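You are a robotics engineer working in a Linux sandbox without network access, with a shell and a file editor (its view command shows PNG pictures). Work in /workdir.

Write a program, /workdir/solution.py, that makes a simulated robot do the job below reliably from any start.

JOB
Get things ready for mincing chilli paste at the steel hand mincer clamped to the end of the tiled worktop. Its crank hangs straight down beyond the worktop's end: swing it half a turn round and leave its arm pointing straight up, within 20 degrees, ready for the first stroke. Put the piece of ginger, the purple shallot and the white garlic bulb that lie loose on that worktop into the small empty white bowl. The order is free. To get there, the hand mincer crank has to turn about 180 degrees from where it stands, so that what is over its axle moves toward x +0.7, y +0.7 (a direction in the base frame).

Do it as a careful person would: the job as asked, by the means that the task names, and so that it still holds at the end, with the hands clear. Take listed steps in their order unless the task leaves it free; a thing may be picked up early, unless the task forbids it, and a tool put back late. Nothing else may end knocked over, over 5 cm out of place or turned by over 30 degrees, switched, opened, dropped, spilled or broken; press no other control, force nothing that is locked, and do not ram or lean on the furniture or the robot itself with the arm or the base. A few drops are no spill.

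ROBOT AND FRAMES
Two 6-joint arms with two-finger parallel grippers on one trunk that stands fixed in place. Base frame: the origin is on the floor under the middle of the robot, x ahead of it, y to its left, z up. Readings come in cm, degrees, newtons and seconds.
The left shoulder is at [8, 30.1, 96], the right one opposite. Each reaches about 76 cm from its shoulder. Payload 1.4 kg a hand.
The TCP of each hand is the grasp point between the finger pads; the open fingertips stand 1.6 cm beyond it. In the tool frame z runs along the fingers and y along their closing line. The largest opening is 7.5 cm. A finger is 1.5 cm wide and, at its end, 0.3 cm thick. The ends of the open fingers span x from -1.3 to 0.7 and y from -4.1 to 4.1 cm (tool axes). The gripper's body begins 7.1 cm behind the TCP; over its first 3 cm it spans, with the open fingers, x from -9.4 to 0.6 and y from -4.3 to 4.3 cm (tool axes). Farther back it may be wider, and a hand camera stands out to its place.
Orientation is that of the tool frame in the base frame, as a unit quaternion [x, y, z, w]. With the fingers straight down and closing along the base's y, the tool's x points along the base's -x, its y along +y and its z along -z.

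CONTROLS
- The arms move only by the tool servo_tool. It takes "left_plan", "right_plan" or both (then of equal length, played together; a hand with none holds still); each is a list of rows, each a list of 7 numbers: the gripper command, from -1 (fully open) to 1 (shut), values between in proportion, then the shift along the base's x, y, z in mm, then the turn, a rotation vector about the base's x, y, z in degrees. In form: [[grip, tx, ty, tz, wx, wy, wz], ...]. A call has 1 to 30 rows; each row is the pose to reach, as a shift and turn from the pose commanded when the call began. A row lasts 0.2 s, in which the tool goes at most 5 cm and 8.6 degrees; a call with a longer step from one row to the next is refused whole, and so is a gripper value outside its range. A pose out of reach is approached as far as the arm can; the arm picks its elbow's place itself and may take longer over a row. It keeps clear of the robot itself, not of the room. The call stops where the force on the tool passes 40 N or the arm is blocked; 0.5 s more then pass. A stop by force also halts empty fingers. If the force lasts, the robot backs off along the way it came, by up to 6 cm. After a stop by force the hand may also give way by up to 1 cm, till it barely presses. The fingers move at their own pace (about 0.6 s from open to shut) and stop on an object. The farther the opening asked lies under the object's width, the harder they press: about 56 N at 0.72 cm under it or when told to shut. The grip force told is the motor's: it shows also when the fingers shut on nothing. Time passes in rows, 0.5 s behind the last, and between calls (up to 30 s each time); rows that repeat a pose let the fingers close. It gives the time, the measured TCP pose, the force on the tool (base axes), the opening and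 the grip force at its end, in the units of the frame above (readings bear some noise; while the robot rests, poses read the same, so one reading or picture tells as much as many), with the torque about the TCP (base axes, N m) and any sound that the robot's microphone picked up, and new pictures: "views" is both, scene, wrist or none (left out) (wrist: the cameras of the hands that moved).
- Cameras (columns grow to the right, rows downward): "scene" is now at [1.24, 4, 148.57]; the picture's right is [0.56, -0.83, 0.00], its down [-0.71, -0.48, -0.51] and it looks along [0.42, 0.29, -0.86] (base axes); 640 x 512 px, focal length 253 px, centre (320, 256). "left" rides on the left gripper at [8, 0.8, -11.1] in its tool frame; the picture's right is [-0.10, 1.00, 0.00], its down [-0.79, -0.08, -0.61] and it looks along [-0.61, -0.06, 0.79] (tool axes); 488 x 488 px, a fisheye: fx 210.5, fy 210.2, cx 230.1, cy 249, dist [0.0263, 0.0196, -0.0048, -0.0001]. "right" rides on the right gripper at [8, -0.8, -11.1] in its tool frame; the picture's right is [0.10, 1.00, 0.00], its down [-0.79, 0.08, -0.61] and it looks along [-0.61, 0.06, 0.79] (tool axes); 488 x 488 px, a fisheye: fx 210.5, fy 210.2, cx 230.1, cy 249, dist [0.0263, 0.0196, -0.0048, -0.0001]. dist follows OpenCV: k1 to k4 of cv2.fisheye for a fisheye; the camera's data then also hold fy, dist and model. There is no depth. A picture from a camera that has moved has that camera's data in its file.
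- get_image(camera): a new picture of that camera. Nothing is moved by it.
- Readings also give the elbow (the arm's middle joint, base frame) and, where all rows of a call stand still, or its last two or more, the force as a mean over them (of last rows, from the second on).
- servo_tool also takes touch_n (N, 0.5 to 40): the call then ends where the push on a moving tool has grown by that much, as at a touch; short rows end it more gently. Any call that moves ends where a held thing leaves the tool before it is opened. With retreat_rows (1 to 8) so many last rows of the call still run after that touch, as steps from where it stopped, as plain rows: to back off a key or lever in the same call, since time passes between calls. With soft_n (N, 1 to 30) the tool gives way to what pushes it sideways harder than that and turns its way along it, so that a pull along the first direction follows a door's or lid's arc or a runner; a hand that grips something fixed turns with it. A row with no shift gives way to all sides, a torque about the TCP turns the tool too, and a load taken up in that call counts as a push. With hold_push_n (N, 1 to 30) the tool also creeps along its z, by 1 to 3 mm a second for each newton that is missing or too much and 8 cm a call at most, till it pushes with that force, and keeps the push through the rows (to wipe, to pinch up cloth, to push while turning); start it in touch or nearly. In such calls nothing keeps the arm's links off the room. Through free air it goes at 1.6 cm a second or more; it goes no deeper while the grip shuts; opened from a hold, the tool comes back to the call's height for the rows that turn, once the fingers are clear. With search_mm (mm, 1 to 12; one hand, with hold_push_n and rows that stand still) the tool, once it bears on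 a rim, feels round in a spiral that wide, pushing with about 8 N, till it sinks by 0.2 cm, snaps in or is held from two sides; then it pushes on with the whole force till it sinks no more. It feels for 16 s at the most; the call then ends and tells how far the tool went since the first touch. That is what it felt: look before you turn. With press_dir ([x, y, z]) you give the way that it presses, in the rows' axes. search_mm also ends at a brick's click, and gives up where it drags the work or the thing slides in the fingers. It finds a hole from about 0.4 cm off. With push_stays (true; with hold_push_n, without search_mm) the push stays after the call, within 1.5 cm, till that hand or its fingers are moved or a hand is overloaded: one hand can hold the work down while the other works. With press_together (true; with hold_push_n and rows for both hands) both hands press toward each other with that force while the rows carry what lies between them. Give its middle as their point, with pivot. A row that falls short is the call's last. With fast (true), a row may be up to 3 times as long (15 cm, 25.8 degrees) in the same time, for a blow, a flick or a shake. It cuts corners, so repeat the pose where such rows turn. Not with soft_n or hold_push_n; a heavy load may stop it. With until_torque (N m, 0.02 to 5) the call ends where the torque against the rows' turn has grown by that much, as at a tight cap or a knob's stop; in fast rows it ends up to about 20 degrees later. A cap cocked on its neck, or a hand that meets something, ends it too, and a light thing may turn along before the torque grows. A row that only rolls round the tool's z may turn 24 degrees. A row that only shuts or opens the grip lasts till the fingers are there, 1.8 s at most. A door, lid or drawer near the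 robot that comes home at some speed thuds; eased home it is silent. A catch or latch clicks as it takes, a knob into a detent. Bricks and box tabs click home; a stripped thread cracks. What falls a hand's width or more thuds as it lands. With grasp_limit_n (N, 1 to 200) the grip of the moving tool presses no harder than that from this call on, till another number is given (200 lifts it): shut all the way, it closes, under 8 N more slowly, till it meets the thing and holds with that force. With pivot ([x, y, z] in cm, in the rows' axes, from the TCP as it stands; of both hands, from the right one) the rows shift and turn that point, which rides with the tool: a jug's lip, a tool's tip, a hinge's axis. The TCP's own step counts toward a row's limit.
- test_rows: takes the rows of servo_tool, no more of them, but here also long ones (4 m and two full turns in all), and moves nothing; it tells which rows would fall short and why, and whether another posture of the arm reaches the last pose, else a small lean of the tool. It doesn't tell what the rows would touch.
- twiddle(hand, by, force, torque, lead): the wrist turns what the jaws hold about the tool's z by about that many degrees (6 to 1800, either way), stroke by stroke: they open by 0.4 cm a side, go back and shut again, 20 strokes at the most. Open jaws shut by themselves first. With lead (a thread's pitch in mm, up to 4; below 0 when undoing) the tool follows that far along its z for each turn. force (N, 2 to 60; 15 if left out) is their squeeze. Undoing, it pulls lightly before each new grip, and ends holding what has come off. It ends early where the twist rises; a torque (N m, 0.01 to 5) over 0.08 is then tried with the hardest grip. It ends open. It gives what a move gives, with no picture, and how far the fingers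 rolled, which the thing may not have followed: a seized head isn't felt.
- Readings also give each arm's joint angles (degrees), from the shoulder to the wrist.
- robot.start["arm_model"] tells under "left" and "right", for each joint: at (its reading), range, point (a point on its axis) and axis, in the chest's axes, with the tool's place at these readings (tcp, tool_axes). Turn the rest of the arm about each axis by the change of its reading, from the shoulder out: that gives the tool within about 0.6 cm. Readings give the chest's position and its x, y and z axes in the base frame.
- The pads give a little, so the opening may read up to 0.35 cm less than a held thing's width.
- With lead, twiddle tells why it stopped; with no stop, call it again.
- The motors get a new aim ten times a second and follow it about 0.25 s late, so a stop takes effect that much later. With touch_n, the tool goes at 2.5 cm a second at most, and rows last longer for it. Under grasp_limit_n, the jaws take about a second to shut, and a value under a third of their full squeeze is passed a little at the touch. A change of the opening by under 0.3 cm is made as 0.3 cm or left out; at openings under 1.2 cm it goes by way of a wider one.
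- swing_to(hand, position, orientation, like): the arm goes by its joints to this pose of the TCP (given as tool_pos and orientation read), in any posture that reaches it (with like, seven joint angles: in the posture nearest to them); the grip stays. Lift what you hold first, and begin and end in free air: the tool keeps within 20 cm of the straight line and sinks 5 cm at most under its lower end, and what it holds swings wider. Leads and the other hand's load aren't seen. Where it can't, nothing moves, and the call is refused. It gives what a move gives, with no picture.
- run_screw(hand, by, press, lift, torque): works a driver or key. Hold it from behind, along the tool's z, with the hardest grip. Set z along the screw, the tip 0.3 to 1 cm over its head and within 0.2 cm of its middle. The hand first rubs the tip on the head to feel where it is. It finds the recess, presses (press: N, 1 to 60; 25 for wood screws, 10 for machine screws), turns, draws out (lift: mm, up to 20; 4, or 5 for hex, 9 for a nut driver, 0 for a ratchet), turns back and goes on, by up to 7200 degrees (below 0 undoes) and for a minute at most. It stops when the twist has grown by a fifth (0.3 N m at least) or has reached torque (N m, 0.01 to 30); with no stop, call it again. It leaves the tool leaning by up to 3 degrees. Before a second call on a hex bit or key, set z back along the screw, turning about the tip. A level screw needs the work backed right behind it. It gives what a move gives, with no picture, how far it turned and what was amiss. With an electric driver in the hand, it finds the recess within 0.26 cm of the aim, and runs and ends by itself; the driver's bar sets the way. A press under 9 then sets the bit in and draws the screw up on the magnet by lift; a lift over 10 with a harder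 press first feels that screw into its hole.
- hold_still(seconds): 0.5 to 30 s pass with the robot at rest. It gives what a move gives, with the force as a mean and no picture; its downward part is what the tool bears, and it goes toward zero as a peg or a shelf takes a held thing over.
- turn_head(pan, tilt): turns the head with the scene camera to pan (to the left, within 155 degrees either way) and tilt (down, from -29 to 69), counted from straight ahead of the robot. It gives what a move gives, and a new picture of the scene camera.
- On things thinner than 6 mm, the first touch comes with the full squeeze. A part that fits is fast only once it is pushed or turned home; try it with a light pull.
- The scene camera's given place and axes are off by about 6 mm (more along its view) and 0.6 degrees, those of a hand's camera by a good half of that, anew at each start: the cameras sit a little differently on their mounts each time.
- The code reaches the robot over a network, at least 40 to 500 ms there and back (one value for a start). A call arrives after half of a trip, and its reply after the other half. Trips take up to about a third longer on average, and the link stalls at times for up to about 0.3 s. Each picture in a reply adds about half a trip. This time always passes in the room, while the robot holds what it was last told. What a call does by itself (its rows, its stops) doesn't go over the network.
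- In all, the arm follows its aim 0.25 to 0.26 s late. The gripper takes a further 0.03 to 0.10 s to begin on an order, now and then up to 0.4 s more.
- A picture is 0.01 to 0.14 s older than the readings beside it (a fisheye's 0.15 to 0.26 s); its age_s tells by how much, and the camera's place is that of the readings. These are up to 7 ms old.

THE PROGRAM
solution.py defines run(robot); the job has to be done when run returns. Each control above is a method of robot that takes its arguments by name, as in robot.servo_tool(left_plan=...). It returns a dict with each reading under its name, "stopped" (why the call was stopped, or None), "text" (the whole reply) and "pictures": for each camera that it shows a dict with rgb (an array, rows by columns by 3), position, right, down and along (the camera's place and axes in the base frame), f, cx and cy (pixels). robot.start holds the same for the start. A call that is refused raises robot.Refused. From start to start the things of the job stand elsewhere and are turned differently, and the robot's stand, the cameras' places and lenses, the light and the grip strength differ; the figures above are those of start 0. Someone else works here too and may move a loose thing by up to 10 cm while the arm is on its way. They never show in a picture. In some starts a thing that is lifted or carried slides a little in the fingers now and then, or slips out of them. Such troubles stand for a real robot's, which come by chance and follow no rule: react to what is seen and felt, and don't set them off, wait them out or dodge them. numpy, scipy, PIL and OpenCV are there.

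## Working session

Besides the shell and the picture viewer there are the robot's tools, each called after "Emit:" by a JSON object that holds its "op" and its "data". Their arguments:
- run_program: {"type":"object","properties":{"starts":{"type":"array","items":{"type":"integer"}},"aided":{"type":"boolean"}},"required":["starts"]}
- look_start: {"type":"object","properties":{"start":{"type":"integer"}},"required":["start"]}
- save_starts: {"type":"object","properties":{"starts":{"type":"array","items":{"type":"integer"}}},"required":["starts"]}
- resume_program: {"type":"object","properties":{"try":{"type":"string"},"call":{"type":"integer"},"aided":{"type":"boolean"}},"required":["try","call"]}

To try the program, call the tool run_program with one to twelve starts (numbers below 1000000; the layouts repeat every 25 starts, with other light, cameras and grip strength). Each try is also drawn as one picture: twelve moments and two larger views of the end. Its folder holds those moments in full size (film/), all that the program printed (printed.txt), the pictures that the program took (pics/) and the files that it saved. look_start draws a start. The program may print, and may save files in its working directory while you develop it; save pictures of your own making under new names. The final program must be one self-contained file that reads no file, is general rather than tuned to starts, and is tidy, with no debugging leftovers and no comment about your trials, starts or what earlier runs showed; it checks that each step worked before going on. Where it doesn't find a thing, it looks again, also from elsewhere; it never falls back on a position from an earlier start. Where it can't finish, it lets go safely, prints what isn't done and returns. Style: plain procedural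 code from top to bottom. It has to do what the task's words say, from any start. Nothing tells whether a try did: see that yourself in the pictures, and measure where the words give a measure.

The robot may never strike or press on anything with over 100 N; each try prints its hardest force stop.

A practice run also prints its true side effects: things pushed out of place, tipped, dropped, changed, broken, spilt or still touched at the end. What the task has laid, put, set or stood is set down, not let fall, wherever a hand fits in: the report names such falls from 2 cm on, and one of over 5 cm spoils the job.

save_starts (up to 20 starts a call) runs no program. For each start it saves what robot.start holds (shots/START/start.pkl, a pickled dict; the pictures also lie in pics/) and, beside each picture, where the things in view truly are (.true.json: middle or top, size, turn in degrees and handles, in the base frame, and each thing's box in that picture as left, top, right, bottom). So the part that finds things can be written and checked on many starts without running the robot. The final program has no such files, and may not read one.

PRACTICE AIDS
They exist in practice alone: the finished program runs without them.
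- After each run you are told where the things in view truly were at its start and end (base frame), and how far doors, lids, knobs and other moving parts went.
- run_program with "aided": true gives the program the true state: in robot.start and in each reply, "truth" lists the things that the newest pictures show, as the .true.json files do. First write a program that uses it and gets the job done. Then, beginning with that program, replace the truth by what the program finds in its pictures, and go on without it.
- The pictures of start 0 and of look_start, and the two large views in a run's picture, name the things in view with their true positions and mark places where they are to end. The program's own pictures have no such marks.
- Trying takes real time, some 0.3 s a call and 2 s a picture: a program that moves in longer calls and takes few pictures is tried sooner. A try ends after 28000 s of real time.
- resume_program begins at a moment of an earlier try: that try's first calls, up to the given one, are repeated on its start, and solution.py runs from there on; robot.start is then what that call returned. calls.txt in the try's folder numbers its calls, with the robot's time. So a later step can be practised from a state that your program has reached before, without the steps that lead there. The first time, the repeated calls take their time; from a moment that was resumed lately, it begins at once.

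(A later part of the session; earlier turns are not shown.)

Emit:
{"op": "run_program", "data": {"starts": [320,1421,522,2623,724,825,4926,1027,1128,61229,1330,1431]}}

```text
start 320: the program ran to its end; ended at 430 s after 236 calls; force stops 0; side effects: none; picture: runs/032_start320/film.png
truly, at the start (base frame, cm): hand mincer crank middle [61.9, 49.8, 79.6], turned to 0.0 degrees (shut 0.0, open 360.0); ginger middle [48.2, 13.4, 75.2], turned 156.0 degrees; sauce bowl middle [58.7, 4.9, 76.7], turned -135.0 degrees; shallot middle [39.7, 3.7, 75.4], turned -134.0 degrees; garlic middle [54.6, -4.9, 75.8], turned -53.0 degrees; chilli middle [56.8, 24.9, 74.5], turned 165.0 degrees; chilli middle [57.1, 30.3, 74.4], turned 6.0 degrees; chilli middle [62.0, 34.5, 74.5], turned -109.0 degrees
truly, at the end (base frame, cm): hand mincer crank middle [61.9, 49.7, 79.6], turned to 0.5 degrees (shut 0.0, open 360.0); ginger middle [47.8, 1.1, 77.1], turned 148.0 degrees; sauce bowl middle [49.1, 2.8, 76.7], turned -135.0 degrees; shallot middle [51.9, 1.5, 76.9], turned 39.0 degrees; garlic middle [48.4, 4.8, 77.3], turned 81.0 degrees; chilli middle [57.1, 30.3, 74.4], turned 6.0 degrees; chilli middle [56.8, 24.9, 74.5], turned 165.0 degrees; chilli middle [62.0, 34.5, 74.5], turned -109.0 degrees; chilli middle [66.7, 23.7, 75.2], turned -150.0 degrees
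truly, parts that move: hand mincer crank turns from 0 (shut) to 360 (open) degrees: 0 at the start, 0 to 0.5 on the way, 0.5 at the end
Not done: the crank is not seen to point up.

start 1421: the program ran to its end; ended at 353 s after 223 calls; force stops 0; side effects: none; picture: runs/032_start1421/film.png
truly, at the start (base frame, cm): hand mincer crank middle [58.4, 53.3, 79.6], turned to 0.0 degrees (shut 0.0, open 360.0); ginger middle [43.8, 15.6, 75.2], turned -143.0 degrees; sauce bowl middle [58.9, 2.6, 76.7], turned 30.0 degrees; shallot middle [51.8, 14.1, 75.4], turned 124.0 degrees; garlic middle [48.4, 7.3, 75.8], turned 136.0 degrees; chilli middle [53.6, 33.8, 74.4], turned 6.0 degrees; chilli middle [53.2, 28.5, 74.5], turned 165.0 degrees; chilli middle [58.5, 38.0, 74.5], turned -109.0 degrees; chilli middle [63.1, 27.2, 75.2], turned -150.0 degrees; chilli middle [65.6, 26.3, 75.3], turned 40.0 degrees
truly, at the end (base frame, cm): hand mincer crank middle [58.3, 53.2, 97.3], turned to 179.0 degrees (shut 0.0, open 360.0); ginger middle [58.1, 2.9, 76.7], turned -162.0 degrees; sauce bowl middle [58.6, 1.8, 76.7], turned 17.0 degrees; shallot middle [61.5, 0.9, 76.7], turned 6.0 degrees; garlic middle [58.6, -0.8, 77.4], turned 106.0 degrees; chilli middle [53.6, 33.8, 74.4], turned 6.0 degrees; chilli middle [53.2, 28.5, 74.5], turned 165.0 degrees; chilli middle [58.5, 38.0, 74.5], turned -109.0 degrees; chilli middle [63.1, 27.2, 75.2], turned -150.0 degrees; chilli middle [65.6, 26.3, 75.3], turned 40.0 degrees
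truly, parts that move: hand mincer crank turns from 0 (shut) to 360 (open) degrees: 0 at the start, 0 to 179 on the way, 179 at the end

start 522: the program ran to its end; ended at 270 s after 161 calls; force stops 0; side effects: none; picture: runs/032_start522/film.png
truly, at the start (base frame, cm): hand mincer crank middle [61.9, 49.8, 79.6], turned to 0.0 degrees (shut 0.0, open 360.0); ginger middle [50.8, 14.6, 75.2], turned 73.0 degrees; sauce bowl middle [63.1, -1.1, 76.7], turned -22.0 degrees; shallot middle [50.6, -4.5, 75.4], turned -7.0 degrees; garlic middle [42.8, 6.3, 75.8], turned 177.0 degrees; chilli middle [56.8, 24.9, 74.5], turned 165.0 degrees; chilli middle [57.1, 30.3, 74.4], turned 6.0 degrees; chilli middle [62.0, 34.5, 74.5], turned -109.0 degrees
truly, at the end (base frame, cm): hand mincer crank middle [61.7, 49.6, 97.3], turned to 178.1 degrees (shut 0.0, open 360.0); ginger middle [64.4, -2.3, 76.7], turned -141.0 degrees; sauce bowl middle [63.1, -1.0, 76.7], turned -22.0 degrees; shallot middle [60.7, -1.5, 76.6], turned -66.0 degrees; garlic middle [62.5, 1.6, 77.4], turned -169.0 degrees; chilli middle [57.1, 30.3, 74.4], turned 6.0 degrees; chilli middle [56.8, 24.9, 74.5], turned 165.0 degrees; chilli middle [62.0, 34.5, 74.5], turned -109.0 degrees; chilli middle [66.7, 23.7, 75.2], turned -150.0 degrees
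truly, parts that move: hand mincer crank turns from 0 (shut) to 360 (open) degrees: 0 at the start, 0 to 178.1 on the way, 178.1 at the end

start 2623: the program ran to its end; ended at 364 s after 211 calls; force stops 0; side effects: none; picture: runs/032_start2623/film.png
truly, at the start (base frame, cm): hand mincer crank middle [61.9, 49.8, 79.6], turned to 0.0 degrees (shut 0.0, open 360.0); ginger middle [48.0, 16.6, 75.2], turned 38.0 degrees; sauce bowl middle [66.5, -5.5, 76.7], turned -43.0 degrees; shallot middle [55.2, 6.8, 75.4], turned 52.0 degrees; garlic middle [42.1, 6.4, 75.8], turned -17.0 degrees; chilli middle [56.8, 24.9, 74.5], turned 165.0 degrees; chilli middle [57.1, 30.3, 74.4], turned 6.0 degrees; chilli middle [62.0, 34.5, 74.5], turned -109.0 degrees
truly, at the end (base frame, cm): hand mincer crank middle [62.7, 50.6, 97.2], turned to 187.4 degrees (shut 0.0, open 360.0); ginger middle [66.7, -3.8, 76.7], turned 1.0 degrees; sauce bowl middle [66.7, -5.4, 76.7], turned -44.0 degrees; shallot middle [65.1, -8.0, 76.8], turned 23.0 degrees; garlic middle [68.7, -7.1, 77.4], turned -116.0 degrees; chilli middle [57.1, 30.3, 74.4], turned 6.0 degrees; chilli middle [56.8, 24.9, 74.5], turned 165.0 degrees; chilli middle [62.0, 34.5, 74.5], turned -109.0 degrees; chilli middle [66.7, 23.7, 75.2], turned -150.0 degrees
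truly, parts that move: hand mincer crank turns from 0 (shut) to 360 (open) degrees: 0 at the start, 0 to 187.4 on the way, 187.4 at the end
Not done: the crank is not seen to point up.

start 724: the program ran to its end; ended at 245 s after 150 calls; force stops 0; side effects: none; picture: runs/032_start724/film.png
truly, at the start (base frame, cm): hand mincer crank middle [61.9, 49.8, 79.6], turned to 0.0 degrees (shut 0.0, open 360.0); ginger middle [52.5, 12.4, 75.2], turned 45.0 degrees; sauce bowl middle [59.3, 0.8, 76.7], turned -136.0 degrees; shallot middle [41.8, 4.0, 75.4], turned -58.0 degrees; garlic middle [47.7, -2.3, 75.8], turned -64.0 degrees; chilli middle [57.1, 30.3, 74.4], turned 6.0 degrees; chilli middle [56.8, 24.9, 74.5], turned 165.0 degrees; chilli middle [62.0, 34.5, 74.5], turned -109.0 degrees; chilli middle [66.7, 23.7, 75.2], turned -150.0 degrees; chilli middle [69.1, 22.8, 75.3], turned 40.0 degrees
truly, at the end (base frame, cm): hand mincer crank middle [61.8, 49.7, 97.3], turned to 179.1 degrees (shut 0.0, open 360.0); ginger middle [61.3, -0.3, 76.9], turned 65.0 degrees; sauce bowl middle [59.4, 0.6, 76.7], turned -134.0 degrees; shallot middle [59.4, 2.3, 76.8], turned -161.0 degrees; garlic middle [56.6, 0.2, 77.3], turned 74.0 degrees; chilli middle [57.1, 30.3, 74.4], turned 6.0 degrees; chilli middle [56.8, 24.9, 74.5], turned 165.0 degrees; chilli middle [62.0, 34.5, 74.5], turned -109.0 degrees
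truly, parts that move: hand mincer crank turns from 0 (shut) to 360 (open) degrees: 0 at the start, 0 to 179.1 on the way, 179.1 at the end

start 825: the program ran to its end; ended at 330 s after 187 calls; force stops 0; side effects: none; picture: runs/032_start825/film.png
truly, at the start (base frame, cm): hand mincer crank middle [58.4, 53.3, 79.6], turned to 0.0 degrees (shut 0.0, open 360.0); ginger middle [40.6, 16.4, 75.2], turned -30.0 degrees; sauce bowl middle [57.4, 4.9, 76.7], turned -162.0 degrees; shallot middle [41.3, 3.8, 75.4], turned 162.0 degrees; garlic middle [46.1, -2.3, 75.8], turned -40.0 degrees; chilli middle [53.6, 33.8, 74.4], turned 6.0 degrees; chilli middle [53.2, 28.5, 74.5], turned 165.0 degrees; chilli middle [58.5, 38.0, 74.5], turned -109.0 degrees; chilli middle [63.1, 27.2, 75.2], turned -150.0 degrees; chilli middle [65.6, 26.3, 75.3], turned 40.0 degrees; plastic dish middle [65.8, 24.7, 75.0], turned -135.0 degrees; chilli middle [66.4, 23.7, 75.3], turned -131.0 degrees
truly, at the end (base frame, cm): hand mincer crank middle [58.5, 53.4, 97.3], turned to 180.7 degrees (shut 0.0, open 360.0); ginger middle [59.1, 5.1, 76.7], turned 93.0 degrees; sauce bowl middle [57.4, 5.0, 76.7], turned -161.0 degrees; shallot middle [54.7, 4.0, 76.6], turned 79.0 degrees; garlic middle [55.7, 7.1, 77.4], turned 37.0 degrees; chilli middle [53.6, 33.8, 74.4], turned 6.0 degrees; chilli middle [53.2, 28.5, 74.5], turned 165.0 degrees; chilli middle [58.5, 38.0, 74.5], turned -109.0 degrees; chilli middle [63.1, 27.2, 75.2], turned -150.0 degrees; chilli middle [65.6, 26.3, 75.3], turned 40.0 degrees; plastic dish middle [65.8, 24.7, 75.0], turned -135.0 degrees
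truly, parts that move: hand mincer crank turns from 0 (shut) to 360 (open) degrees: 0 at the start, 0 to 180.7 on the way, 180.7 at the end

start 4926: the program ran to its end; ended at 278 s after 152 calls; force stops 0; side effects: none; picture: runs/032_start4926/film.png
truly, at the start (base frame, cm): hand mincer crank middle [61.9, 49.8, 79.6], turned to 0.0 degrees (shut 0.0, open 360.0); ginger middle [49.4, 15.3, 75.2], turned 72.0 degrees; sauce bowl middle [60.9, 0.6, 76.7], turned 31.0 degrees; shallot middle [52.4, 7.7, 75.4], turned -179.0 degrees; garlic middle [45.2, 3.7, 75.8], turned 37.0 degrees; chilli middle [56.8, 24.9, 74.5], turned 165.0 degrees; chilli middle [57.1, 30.3, 74.4], turned 6.0 degrees
truly, at the end (base frame, cm): hand mincer crank middle [61.7, 49.5, 97.3], turned to 177.3 degrees (shut 0.0, open 360.0); ginger middle [62.9, 0.3, 76.9], turned -92.0 degrees; sauce bowl middle [60.9, 0.6, 76.7], turned 31.0 degrees; shallot middle [60.1, -2.0, 76.9], turned 93.0 degrees; garlic middle [58.1, 0.8, 77.3], turned -144.0 degrees; chilli middle [57.1, 30.3, 74.4], turned 6.0 degrees; chilli middle [56.8, 24.9, 74.5], turned 165.0 degrees; chilli middle [62.0, 34.5, 74.5], turned -109.0 degrees
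truly, parts that move: hand mincer crank turns from 0 (shut) to 360 (open) degrees: 0 at the start, 0 to 177.4 on the way, 177.3 at the end

start 1027: the program ran to its end; ended at 254 s after 158 calls; force stops 0; side effects: none; picture: runs/032_start1027/film.png
truly, at the start (base frame, cm): hand mincer crank middle [58.4, 53.3, 79.6], turned to 0.0 degrees (shut 0.0, open 360.0); ginger middle [46.9, 16.1, 75.2], turned -159.0 degrees; sauce bowl middle [59.9, -4.4, 76.7], turned 65.0 degrees; shallot middle [40.3, 9.9, 75.4], turned 96.0 degrees; garlic middle [46.2, 1.1, 75.8], turned -27.0 degrees; chilli middle [53.2, 28.5, 74.5], turned 165.0 degrees; chilli middle [53.6, 33.8, 74.4], turned 6.0 degrees; chilli middle [58.5, 38.0, 74.5], turned -109.0 degrees; chilli middle [63.1, 27.2, 75.2], turned -150.0 degrees; chilli middle [65.6, 26.3, 75.3], turned 40.0 degrees; plastic dish middle [65.8, 24.8, 75.0], turned -135.0 degrees; chilli middle [66.4, 23.7, 75.3], turned -131.0 degrees
truly, at the end (base frame, cm): hand mincer crank middle [58.1, 53.1, 97.3], turned to 177.6 degrees (shut 0.0, open 360.0); ginger middle [62.0, -4.7, 76.7], turned -93.0 degrees; sauce bowl middle [60.1, -4.7, 76.7], turned 62.0 degrees; shallot middle [59.4, -2.0, 76.8], turned -166.0 degrees; garlic middle [57.4, -4.8, 77.3], turned -104.0 degrees; chilli middle [53.6, 33.8, 74.4], turned 6.0 degrees; chilli middle [53.2, 28.5, 74.5], turned 165.0 degrees; chilli middle [58.5, 38.0, 74.5], turned -109.0 degrees; chilli middle [63.1, 27.2, 75.2], turned -150.0 degrees; chilli middle [65.6, 26.3, 75.3], turned 40.0 degrees; plastic dish middle [65.8, 24.8, 75.0], turned -135.0 degrees; chilli middle [66.4, 23.7, 75.3], turned -131.0 degrees
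truly, parts that move: hand mincer crank turns from 0 (shut) to 360 (open) degrees: 0 at the start, 0 to 177.6 on the way, 177.6 at the end

start 1128: the program ran to its end; ended at 289 s after 157 calls; force stops 0; side effects: none; picture: runs/032_start1128/film.png
truly, at the start (base frame, cm): hand mincer crank middle [58.4, 53.3, 79.6], turned to 0.0 degrees (shut 0.0, open 360.0); ginger middle [42.4, 12.6, 75.2], turned 55.0 degrees; sauce bowl middle [62.8, 2.8, 76.7], turned 128.0 degrees; shallot middle [37.1, 5.7, 75.4], turned 77.0 degrees; garlic middle [45.0, 3.2, 75.8], turned 81.0 degrees; chilli middle [53.2, 28.5, 74.5], turned 165.0 degrees; chilli middle [53.6, 33.8, 74.4], turned 6.0 degrees; chilli middle [58.5, 38.0, 74.5], turned -109.0 degrees; chilli middle [63.1, 27.2, 75.2], turned -150.0 degrees; chilli middle [65.6, 26.3, 75.3], turned 40.0 degrees; plastic dish middle [65.8, 24.7, 75.0], turned -135.0 degrees; chilli middle [66.4, 23.7, 75.3], turned -131.0 degrees; chilli middle [68.9, 22.5, 75.2], turned 62.0 degrees
truly, at the end (base frame, cm): hand mincer crank middle [58.4, 53.3, 97.3], turned to 179.7 degrees (shut 0.0, open 360.0); ginger middle [64.7, 1.8, 76.7], turned -122.0 degrees; sauce bowl middle [63.2, 2.7, 76.7], turned 129.0 degrees; shallot middle [61.0, 1.0, 77.0], turned -15.0 degrees; garlic middle [61.9, 4.2, 77.3], turned 17.0 degrees; chilli middle [53.6, 33.8, 74.4], turned 6.0 degrees; chilli middle [53.2, 28.5, 74.5], turned 165.0 degrees; chilli middle [58.5, 38.0, 74.5], turned -109.0 degrees; chilli middle [63.1, 27.2, 75.2], turned -150.0 degrees; chilli middle [65.6, 26.3, 75.3], turned 40.0 degrees; plastic dish middle [65.8, 24.7, 75.0], turned -135.0 degrees
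truly, parts that move: hand mincer crank turns from 0 (shut) to 360 (open) degrees: 0 at the start, -0.1 to 179.7 on the way, 179.7 at the end

start 61229: the program ran to its end; ended at 241 s after 157 calls; force stops 0; side effects: none; picture: runs/032_start61229/film.png
truly, at the start (base frame, cm): hand mincer crank middle [61.9, 49.8, 79.6], turned to 0.0 degrees (shut 0.0, open 360.0); ginger middle [47.2, 14.8, 75.2], turned -111.0 degrees; sauce bowl middle [57.3, -4.3, 76.7], turned 102.0 degrees; shallot middle [50.8, 9.3, 75.4], turned 115.0 degrees; garlic middle [42.3, 3.3, 75.8], turned 114.0 degrees; chilli middle [56.8, 24.9, 74.5], turned 165.0 degrees; chilli middle [57.1, 30.3, 74.4], turned 6.0 degrees; chilli middle [62.0, 34.5, 74.5], turned -109.0 degrees; chilli middle [66.7, 23.7, 75.2], turned -150.0 degrees
truly, at the end (base frame, cm): hand mincer crank middle [61.6, 49.4, 97.3], turned to 176.6 degrees (shut 0.0, open 360.0); ginger middle [58.6, -5.0, 76.7], turned 68.0 degrees; sauce bowl middle [57.3, -4.3, 76.7], turned 102.0 degrees; shallot middle [55.1, -5.8, 76.9], turned 126.0 degrees; garlic middle [56.1, -2.1, 77.3], turned -83.0 degrees; chilli middle [57.1, 30.3, 74.4], turned 6.0 degrees; chilli middle [56.8, 24.9, 74.5], turned 165.0 degrees; chilli middle [62.0, 34.5, 74.5], turned -109.0 degrees
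truly, parts that move: hand mincer crank turns from 0 (shut) to 360 (open) degrees: 0 at the start, 0 to 176.6 on the way, 176.6 at the end

start 1330: the program ran to its end; ended at 243 s after 158 calls; force stops 0; side effects: none; picture: runs/032_start1330/film.png
truly, at the start (base frame, cm): hand mincer crank middle [58.4, 53.3, 79.6], turned to 0.0 degrees (shut 0.0, open 360.0); ginger middle [45.0, 20.6, 75.2], turned -80.0 degrees; sauce bowl middle [51.3, 8.3, 76.7], turned -121.0 degrees; shallot middle [38.5, 4.9, 75.4], turned 128.0 degrees; garlic middle [54.0, -3.8, 75.8], turned 137.0 degrees; chilli middle [53.6, 33.8, 74.4], turned 6.0 degrees; chilli middle [53.2, 28.5, 74.5], turned 165.0 degrees; chilli middle [58.5, 38.0, 74.5], turned -109.0 degrees; chilli middle [63.1, 27.2, 75.2], turned -150.0 degrees
truly, at the end (base frame, cm): hand mincer crank middle [57.9, 52.8, 97.3], turned to 175.3 degrees (shut 0.0, open 360.0); ginger middle [49.9, 7.8, 76.7], turned -76.0 degrees; sauce bowl middle [51.3, 8.3, 76.7], turned -121.0 degrees; shallot middle [53.0, 5.6, 77.4], turned -167.0 degrees; garlic middle [53.8, 8.7, 77.3], turned -147.0 degrees; chilli middle [53.6, 33.8, 74.4], turned 6.0 degrees; chilli middle [53.2, 28.5, 74.5], turned 165.0 degrees; chilli middle [58.5, 38.0, 74.5], turned -109.0 degrees; chilli middle [63.1, 27.2, 75.2], turned -150.0 degrees; chilli middle [65.6, 26.3, 75.3], turned 40.0 degrees; plastic dish middle [65.8, 24.7, 75.0], turned -135.0 degrees; chilli middle [66.4, 23.7, 75.3], turned -131.0 degrees
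truly, parts that move: hand mincer crank turns from 0 (shut) to 360 (open) degrees: 0 at the start, 0 to 175.3 on the way, 175.3 at the end

start 1431: the program ran to its end; ended at 286 s after 156 calls; force stops 0; side effects: none; picture: runs/032_start1431/film.png
truly, at the start (base frame, cm): hand mincer crank middle [61.9, 49.8, 79.6], turned to 0.0 degrees (shut 0.0, open 360.0); ginger middle [49.0, 12.7, 75.2], turned 157.0 degrees; sauce bowl middle [64.6, -1.8, 76.7], turned -163.0 degrees; shallot middle [53.9, 6.5, 75.4], turned -77.0 degrees; garlic middle [45.7, 2.8, 75.8], turned -11.0 degrees; chilli middle [56.8, 24.9, 74.5], turned 165.0 degrees; chilli middle [57.1, 30.3, 74.4], turned 6.0 degrees; chilli middle [62.0, 34.5, 74.5], turned -109.0 degrees; chilli middle [66.7, 23.7, 75.2], turned -150.0 degrees
truly, at the end (base frame, cm): hand mincer crank middle [61.7, 49.5, 97.3], turned to 177.6 degrees (shut 0.0, open 360.0); ginger middle [66.6, -1.3, 76.9], turned 98.0 degrees; sauce bowl middle [64.6, -1.7, 76.7], turned -163.0 degrees; shallot middle [64.5, -4.5, 76.9], turned 93.0 degrees; garlic middle [62.0, -2.0, 77.3], turned -33.0 degrees; chilli middle [57.1, 30.3, 74.4], turned 6.0 degrees; chilli middle [56.8, 24.9, 74.5], turned 165.0 degrees; chilli middle [62.0, 34.5, 74.5], turned -109.0 degrees; chilli middle [66.7, 23.7, 75.2], turned -150.0 degrees
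truly, parts that move: hand mincer crank turns from 0 (shut) to 360 (open) degrees: 0 at the start, 0 to 177.6 on the way, 177.6 at the end
```

View /workdir/runs/032_start320/film.png

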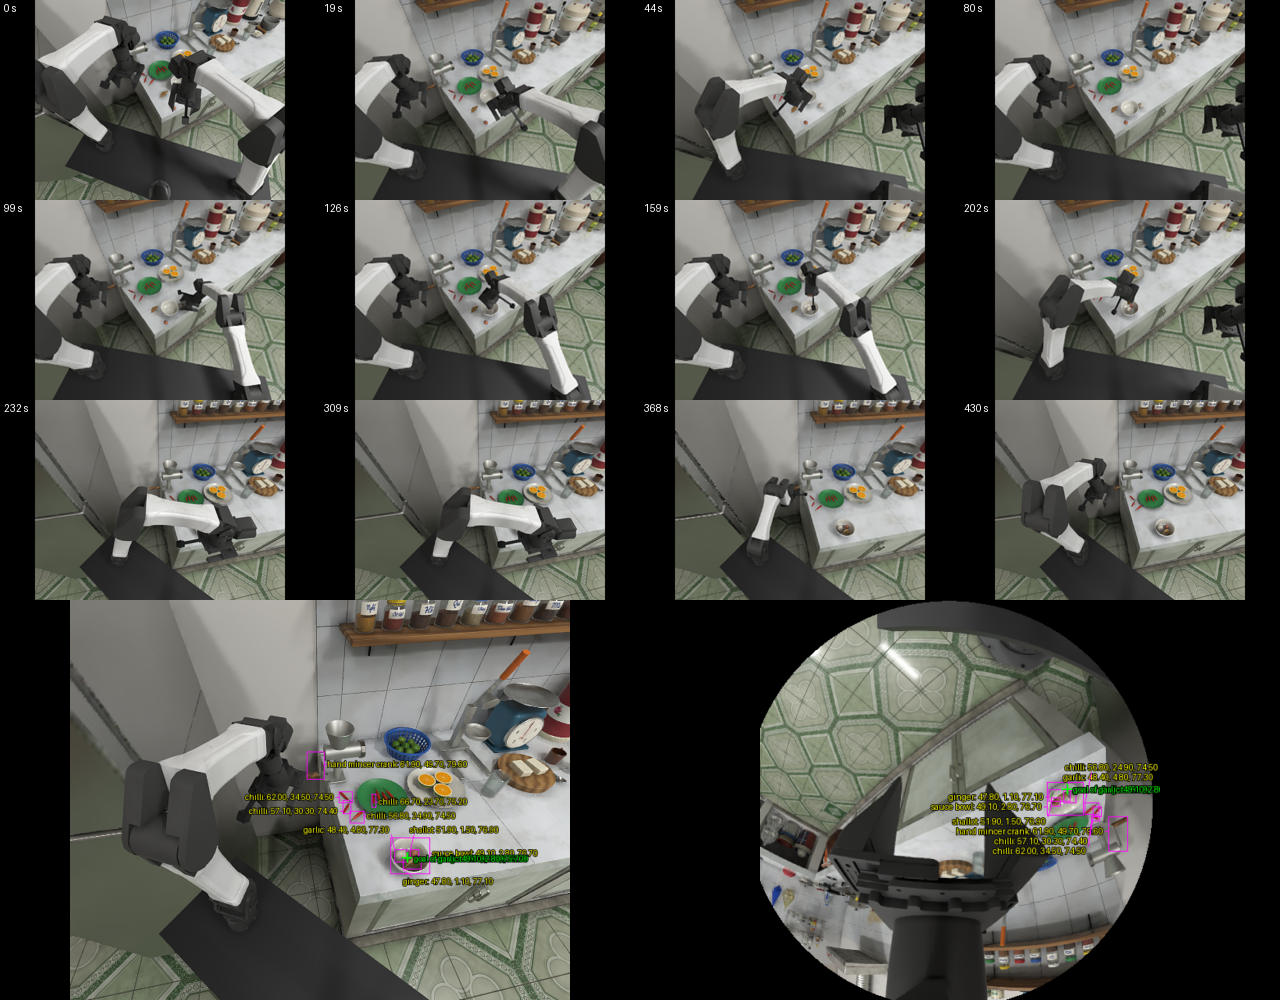

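```bash
cd /workdir; ls runs/032_start320 runs/032_start320/pics | tr '\n' ' '; echo; cat runs/032_start320/printed.txt; awk '{printf "%s:%s:%s ", $1,$2,substr($4,1,4)}' runs/032_start320/calls.txt; cat dev/replay.py | head -40
```

```text
runs/032_start320: calls.txt film film.png pics printed.txt solution.py  runs/032_start320/pics: 000_left.json 000_left.png 000_right.json 000_right.png 000_scene.json 000_scene.png 004_scene.json 004_scene.png 009_right.json 009_right.png 013_right.json 013_right.png 017_right.json 017_right.png 024_left.json 024_left.png 028_left.json 028_left.png 031_left.json 031_left.png 036_left.json 036_left.png 040_left.json 040_left.png 044_left.json 044_left.png 049_left.json 049_left.png 057_scene.json 057_scene.png 061_right.json 061_right.png 066_right.json 066_right.png 071_right.json 071_right.png 078_right.json 078_right.png 090_right.json 090_right.png 094_right.json 094_right.png 098_right.json 098_right.png 103_right.json 103_right.png 110_right.json 110_right.png 121_right.json 121_right.png 126_left.json 126_left.png 130_left.json 130_left.png 135_left.json 135_left.png 141_left.json 141_left.png 155_left.json 155_left.png 158_scene.json 158_scene.png 160_scene.json 160_scene.png 165_left.json 165_left.png 169_left.json 169_left.png 172_left.json 172_left.png 183_scene.json 183_scene.png 188_left.json 188_left.png 191_left.json 191_left.png 195_left.json 195_left.png 206_scene.json 206_scene.png 211_left.json 211_left.png 214_left.json 214_left.png 218_left.json 218_left.png 229_scene.json 229_scene.png 234_left.json 234_left.png 237_left.json 237_left.png 240_left.json 240_left.png 251_scene.json 251_scene.png 256_left.json 256_left.png 259_left.json 259_left.png 262_left.json 262_left.png 273_scene.json 273_scene.png 
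Not done: the crank is not seen to point up.
1:1.7:serv 2:5.3:serv 3:6.7:turn 4:9.2:serv 5:13.9:serv 6:14.9:serv 7:15.3:get_ 8:19.1:serv 9:20.1:serv 10:20.4:get_ 11:24.1:serv 12:25.1:serv 13:25.5:get_ 14:31.5:serv 15:33.2:serv 16:38.0:serv 17:39.0:serv 18:39.4:get_ 19:42.9:serv 20:43.9:serv 21:44.2:get_ 22:47.8:serv 23:48.8:serv 24:49.3:get_ 25:55.4:serv 26:56.6:serv 27:56.9:get_ 28:59.6:serv 29:60.6:serv 30:60.9:get_ 31:62.6:serv 32:64.1:serv 33:65.1:serv 34:65.4:get_ 35:67.2:serv 36:68.4:serv 37:69.5:serv 38:69.9:get_ 39:72.2:serv 40:73.4:serv 41:74.8:serv 42:76.3:serv 43:79.8:serv 44:81.1:turn 45:88.2:serv 46:89.4:serv 47:89.7:get_ 48:91.5:serv 49:93.0:serv 50:94.0:serv 51:94.4:get_ 52:96.6:serv 53:98.0:serv 54:99.1:serv 55:99.4:get_ 56:104.1:serv 57:106.2:serv 58:112.1:serv 59:113.1:serv 60:113.4:get_ 61:116.3:serv 62:118.6:serv 63:119.8:serv 64:121.6:serv 65:122.8:serv 66:124.3:serv 67:125.6:serv 68:127.6:serv 69:128.7:serv 70:129.0:get_ 71:134.9:serv 72:136.0:serv 73:136.4:get_ 74:138.2:serv 75:139.6:serv 76:140.7:serv 77:141.0:get_ 78:143.0:serv 79:144.2:serv 80:145.2:serv 81:145.5:get_ 82:150.6:serv 83:152.6:serv 84:158.5:serv 85:159.6:serv 86:159.8:get_ 87:162.4:serv 88:164.2:serv 89:165.4:serv 90:167.3:serv 91:168.6:serv 92:170.1:serv 93:171.2:serv 94:172.8:serv 95:173.8:serv 96:174.1:get_ 97:179.7:serv 98:183.1:serv 99:184.2:serv 100:184.5:get_ 101:186.2:serv 102:187.5:serv 103:188.6:serv 104:188.9:get_ 105:190.7:serv 106:191.8:serv 107:192.9:serv 108:193.2:get_ 109:197.7:serv 110:199.8:serv 111:201.8:serv 112:202.8:serv 113:203.1:get_ 114:204.9:serv 115:206.6:serv 116:207.9:serv 117:209.1:serv 118:210.4:serv 119:211.4:serv 120:213.1:serv 121:214.3:serv 122:215.8:serv 123:217.0:serv 124:218.4:serv 125:219.4:serv 126:219.8:get_ 127:224.5:serv 128:225.8:turn 129:230.4:serv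 130:232.0:turn 131:236.0:serv 132:239.5:serv 133:240.5:serv 134:241.5:serv 135:241.9:get_ 136:244.8:serv 137:245.8:serv 138:246.2:get_ 139:248.4:serv 140:249.5:serv 141:249.8:get_ 142:252.2:serv 143:253.8:serv 144:255.0:serv 145:256.1:serv 146:257.1:serv 147:258.7:serv 148:261.4:serv 149:265.3:serv 150:269.0:serv 151:270.3:turn 152:274.4:serv 153:277.8:serv 154:278.8:serv 155:279.9:serv 156:280.2:get_ 157:283.2:serv 158:284.3:serv 159:284.7:get_ 160:286.9:serv 161:287.9:serv 162:288.3:get_ 163:290.9:serv 164:292.6:serv 165:293.9:serv 166:294.9:serv 167:295.9:serv 168:297.5:serv 169:300.2:serv 170:304.1:serv 171:307.8:serv 172:309.1:turn 173:313.2:serv 174:316.6:serv 175:317.7:serv 176:318.8:serv 177:319.1:get_ 178:322.1:serv 179:323.3:serv 180:323.6:get_ 181:325.7:serv 182:326.7:serv 183:327.1:get_ 184:329.6:serv 185:331.3:serv 186:332.5:serv 187:333.5:serv 188:334.6:serv 189:336.3:serv 190:338.9:serv 191:342.7:serv 192:346.4:serv 193:347.8:turn 194:351.8:serv 195:355.2:serv 196:356.3:serv 197:357.4:serv 198:357.6:get_ 199:360.6:serv 200:361.6:serv 201:362.0:get_ 202:364.1:serv 203:365.1:serv 204:365.4:get_ 205:368.1:serv 206:369.7:serv 207:370.9:serv 208:372.2:serv 209:373.3:serv 210:374.9:serv 211:377.6:serv 212:381.4:serv 213:385.0:serv 214:386.4:turn 215:390.6:serv 216:393.9:serv 217:395.0:serv 218:396.0:serv 219:396.3:get_ 220:399.4:serv 221:400.5:serv 222:400.8:get_ 223:403.1:serv 224:404.1:serv 225:404.5:get_ 226:406.9:serv 227:408.8:serv 228:410.0:serv 229:411.1:serv 230:412.1:serv 231:413.8:serv 232:416.4:serv 233:420.3:serv 234:423.9:serv 235:425.2:turn 236:430.1:serv """Replays a logged run through the run's (or the current) code. usage: replay(run,start,patch,current)"""
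import pickle,os,sys,numpy as np
class End(BaseException): pass
class Fake:
    Refused=type('Refused',(Exception,),{})
    def __init__(s,L): s.L=L;s.i=0;s.start=L[0]['r']
    def __getattr__(s,name):
        def g(**kw):
            s.i+=1
            if s.i>=len(s.L) or s.L[s.i]['call']!=name: print('replay ends at',s.i,name);raise End
            return s.L[s.i]['r']
        return g
def replay(run,start,patch=None,current=False):
    d='/workdir/runs/%s_start%d/'%(run,start);L=pickle.load(open(d+'log.pkl','rb'))
    os.makedirs('/tmp/rp',exist_ok=True);os.chdir('/tmp/rp')
    G={'__name__':'sol'};exec(open('/workdir/solution.py' if current else d+'solution.py').read(),G)
    F=Fake(L);G['FAKE']=F
    if patch: patch(G)
    try: G['_run'](G['Spy'](F))
    except End: pass
    return G
```

```bash
cd /workdir; ls runs | tail -15; cat runs/032_start320/printed.txt; wc -l src/*; cat runs/032_start320/calls.txt | sed -n 1,400p | cut -c1-200 | tail -150
```

```text
031_start64
031_start65
031_start66
032_start1027
032_start1128
032_start1330
032_start1421
032_start1431
032_start2623
032_start320
032_start4926
032_start522
032_start61229
032_start724
032_start825
Not done: the crank is not seen to point up.
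  142 src/p1_arm.py
  440 src/p2_sight.py
  168 src/p3_look.py
  371 src/p4_fetch.py
  148 src/p5_crank.py
  119 src/p6_main.py
 1388 total
87 162.4 s servo_tool
88 164.2 s servo_tool
89 165.4 s servo_tool
90 167.3 s servo_tool
91 168.6 s servo_tool
92 170.1 s servo_tool
93 171.2 s servo_tool
94 172.8 s servo_tool
95 173.8 s servo_tool
96 174.1 s get_image
97 179.7 s servo_tool
98 183.1 s servo_tool
99 184.2 s servo_tool
100 184.5 s get_image
101 186.2 s servo_tool
102 187.5 s servo_tool
103 188.6 s servo_tool
104 188.9 s get_image
105 190.7 s servo_tool
106 191.8 s servo_tool
107 192.9 s servo_tool
108 193.2 s get_image
109 197.7 s servo_tool
110 199.8 s servo_tool
111 201.8 s servo_tool
112 202.8 s servo_tool
113 203.1 s get_image
114 204.9 s servo_tool
115 206.6 s servo_tool
116 207.9 s servo_tool
117 209.1 s servo_tool
118 210.4 s servo_tool
119 211.4 s servo_tool
120 213.1 s servo_tool
121 214.3 s servo_tool
122 215.8 s servo_tool
123 217.0 s servo_tool
124 218.4 s servo_tool
125 219.4 s servo_tool
126 219.8 s get_image
127 224.5 s servo_tool
128 225.8 s turn_head
129 230.4 s servo_tool
130 232.0 s turn_head
131 236.0 s servo_tool
132 239.5 s servo_tool
133 240.5 s servo_tool
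134 241.5 s servo_tool
135 241.9 s get_image
136 244.8 s servo_tool
137 245.8 s servo_tool
138 246.2 s get_image
139 248.4 s servo_tool
140 249.5 s servo_tool
141 249.8 s get_image
142 252.2 s servo_tool
143 253.8 s servo_tool
144 255.0 s servo_tool
145 256.1 s servo_tool
146 257.1 s servo_tool
147 258.7 s servo_tool
148 261.4 s servo_tool
149 265.3 s servo_tool
150 269.0 s servo_tool
151 270.3 s turn_head
152 274.4 s servo_tool
153 277.8 s servo_tool
154 278.8 s servo_tool
155 279.9 s servo_tool
156 280.2 s get_image
157 283.2 s servo_tool
158 284.3 s servo_tool
159 284.7 s get_image
160 286.9 s servo_tool
161 287.9 s servo_tool
162 288.3 s get_image
163 290.9 s servo_tool
164 292.6 s servo_tool
165 293.9 s servo_tool
166 294.9 s servo_tool
167 295.9 s servo_tool
168 297.5 s servo_tool
169 300.2 s servo_tool
170 304.1 s servo_tool
171 307.8 s servo_tool
172 309.1 s turn_head
173 313.2 s servo_tool
174 316.6 s servo_tool
175 317.7 s servo_tool
176 318.8 s servo_tool
177 319.1 s get_image
178 322.1 s servo_tool
179 323.3 s servo_tool
180 323.6 s get_image
181 325.7 s servo_tool
182 326.7 s servo_tool
183 327.1 s get_image
184 329.6 s servo_tool
185 331.3 s servo_tool
186 332.5 s servo_tool
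187 333.5 s servo_tool
188 334.6 s servo_tool
189 336.3 s servo_tool
190 338.9 s servo_tool
191 342.7 s servo_tool
192 346.4 s servo_tool
193 347.8 s turn_head
194 351.8 s servo_tool
195 355.2 s servo_tool
196 356.3 s servo_tool
197 357.4 s servo_tool
198 357.6 s get_image
199 360.6 s servo_tool
200 361.6 s servo_tool
201 362.0 s get_image
202 364.1 s servo_tool
203 365.1 s servo_tool
204 365.4 s get_image
205 368.1 s servo_tool
206 369.7 s servo_tool
207 370.9 s servo_tool
208 372.2 s servo_tool
209 373.3 s servo_tool
210 374.9 s servo_tool
211 377.6 s servo_tool
212 381.4 s servo_tool
213 385.0 s servo_tool
214 386.4 s turn_head
215 390.6 s servo_tool
216 393.9 s servo_tool
217 395.0 s servo_tool
218 396.0 s servo_tool
219 396.3 s get_image
220 399.4 s servo_tool
221 400.5 s servo_tool
222 400.8 s get_image
223 403.1 s servo_tool
224 404.1 s servo_tool
225 404.5 s get_image
226 406.9 s servo_tool
227 408.8 s servo_tool
228 410.0 s servo_tool
229 411.1 s servo_tool
230 412.1 s servo_tool
231 413.8 s servo_tool
232 416.4 s servo_tool
233 420.3 s servo_tool
234 423.9 s servo_tool
235 425.2 s turn_head
236 430.1 s servo_tool
```

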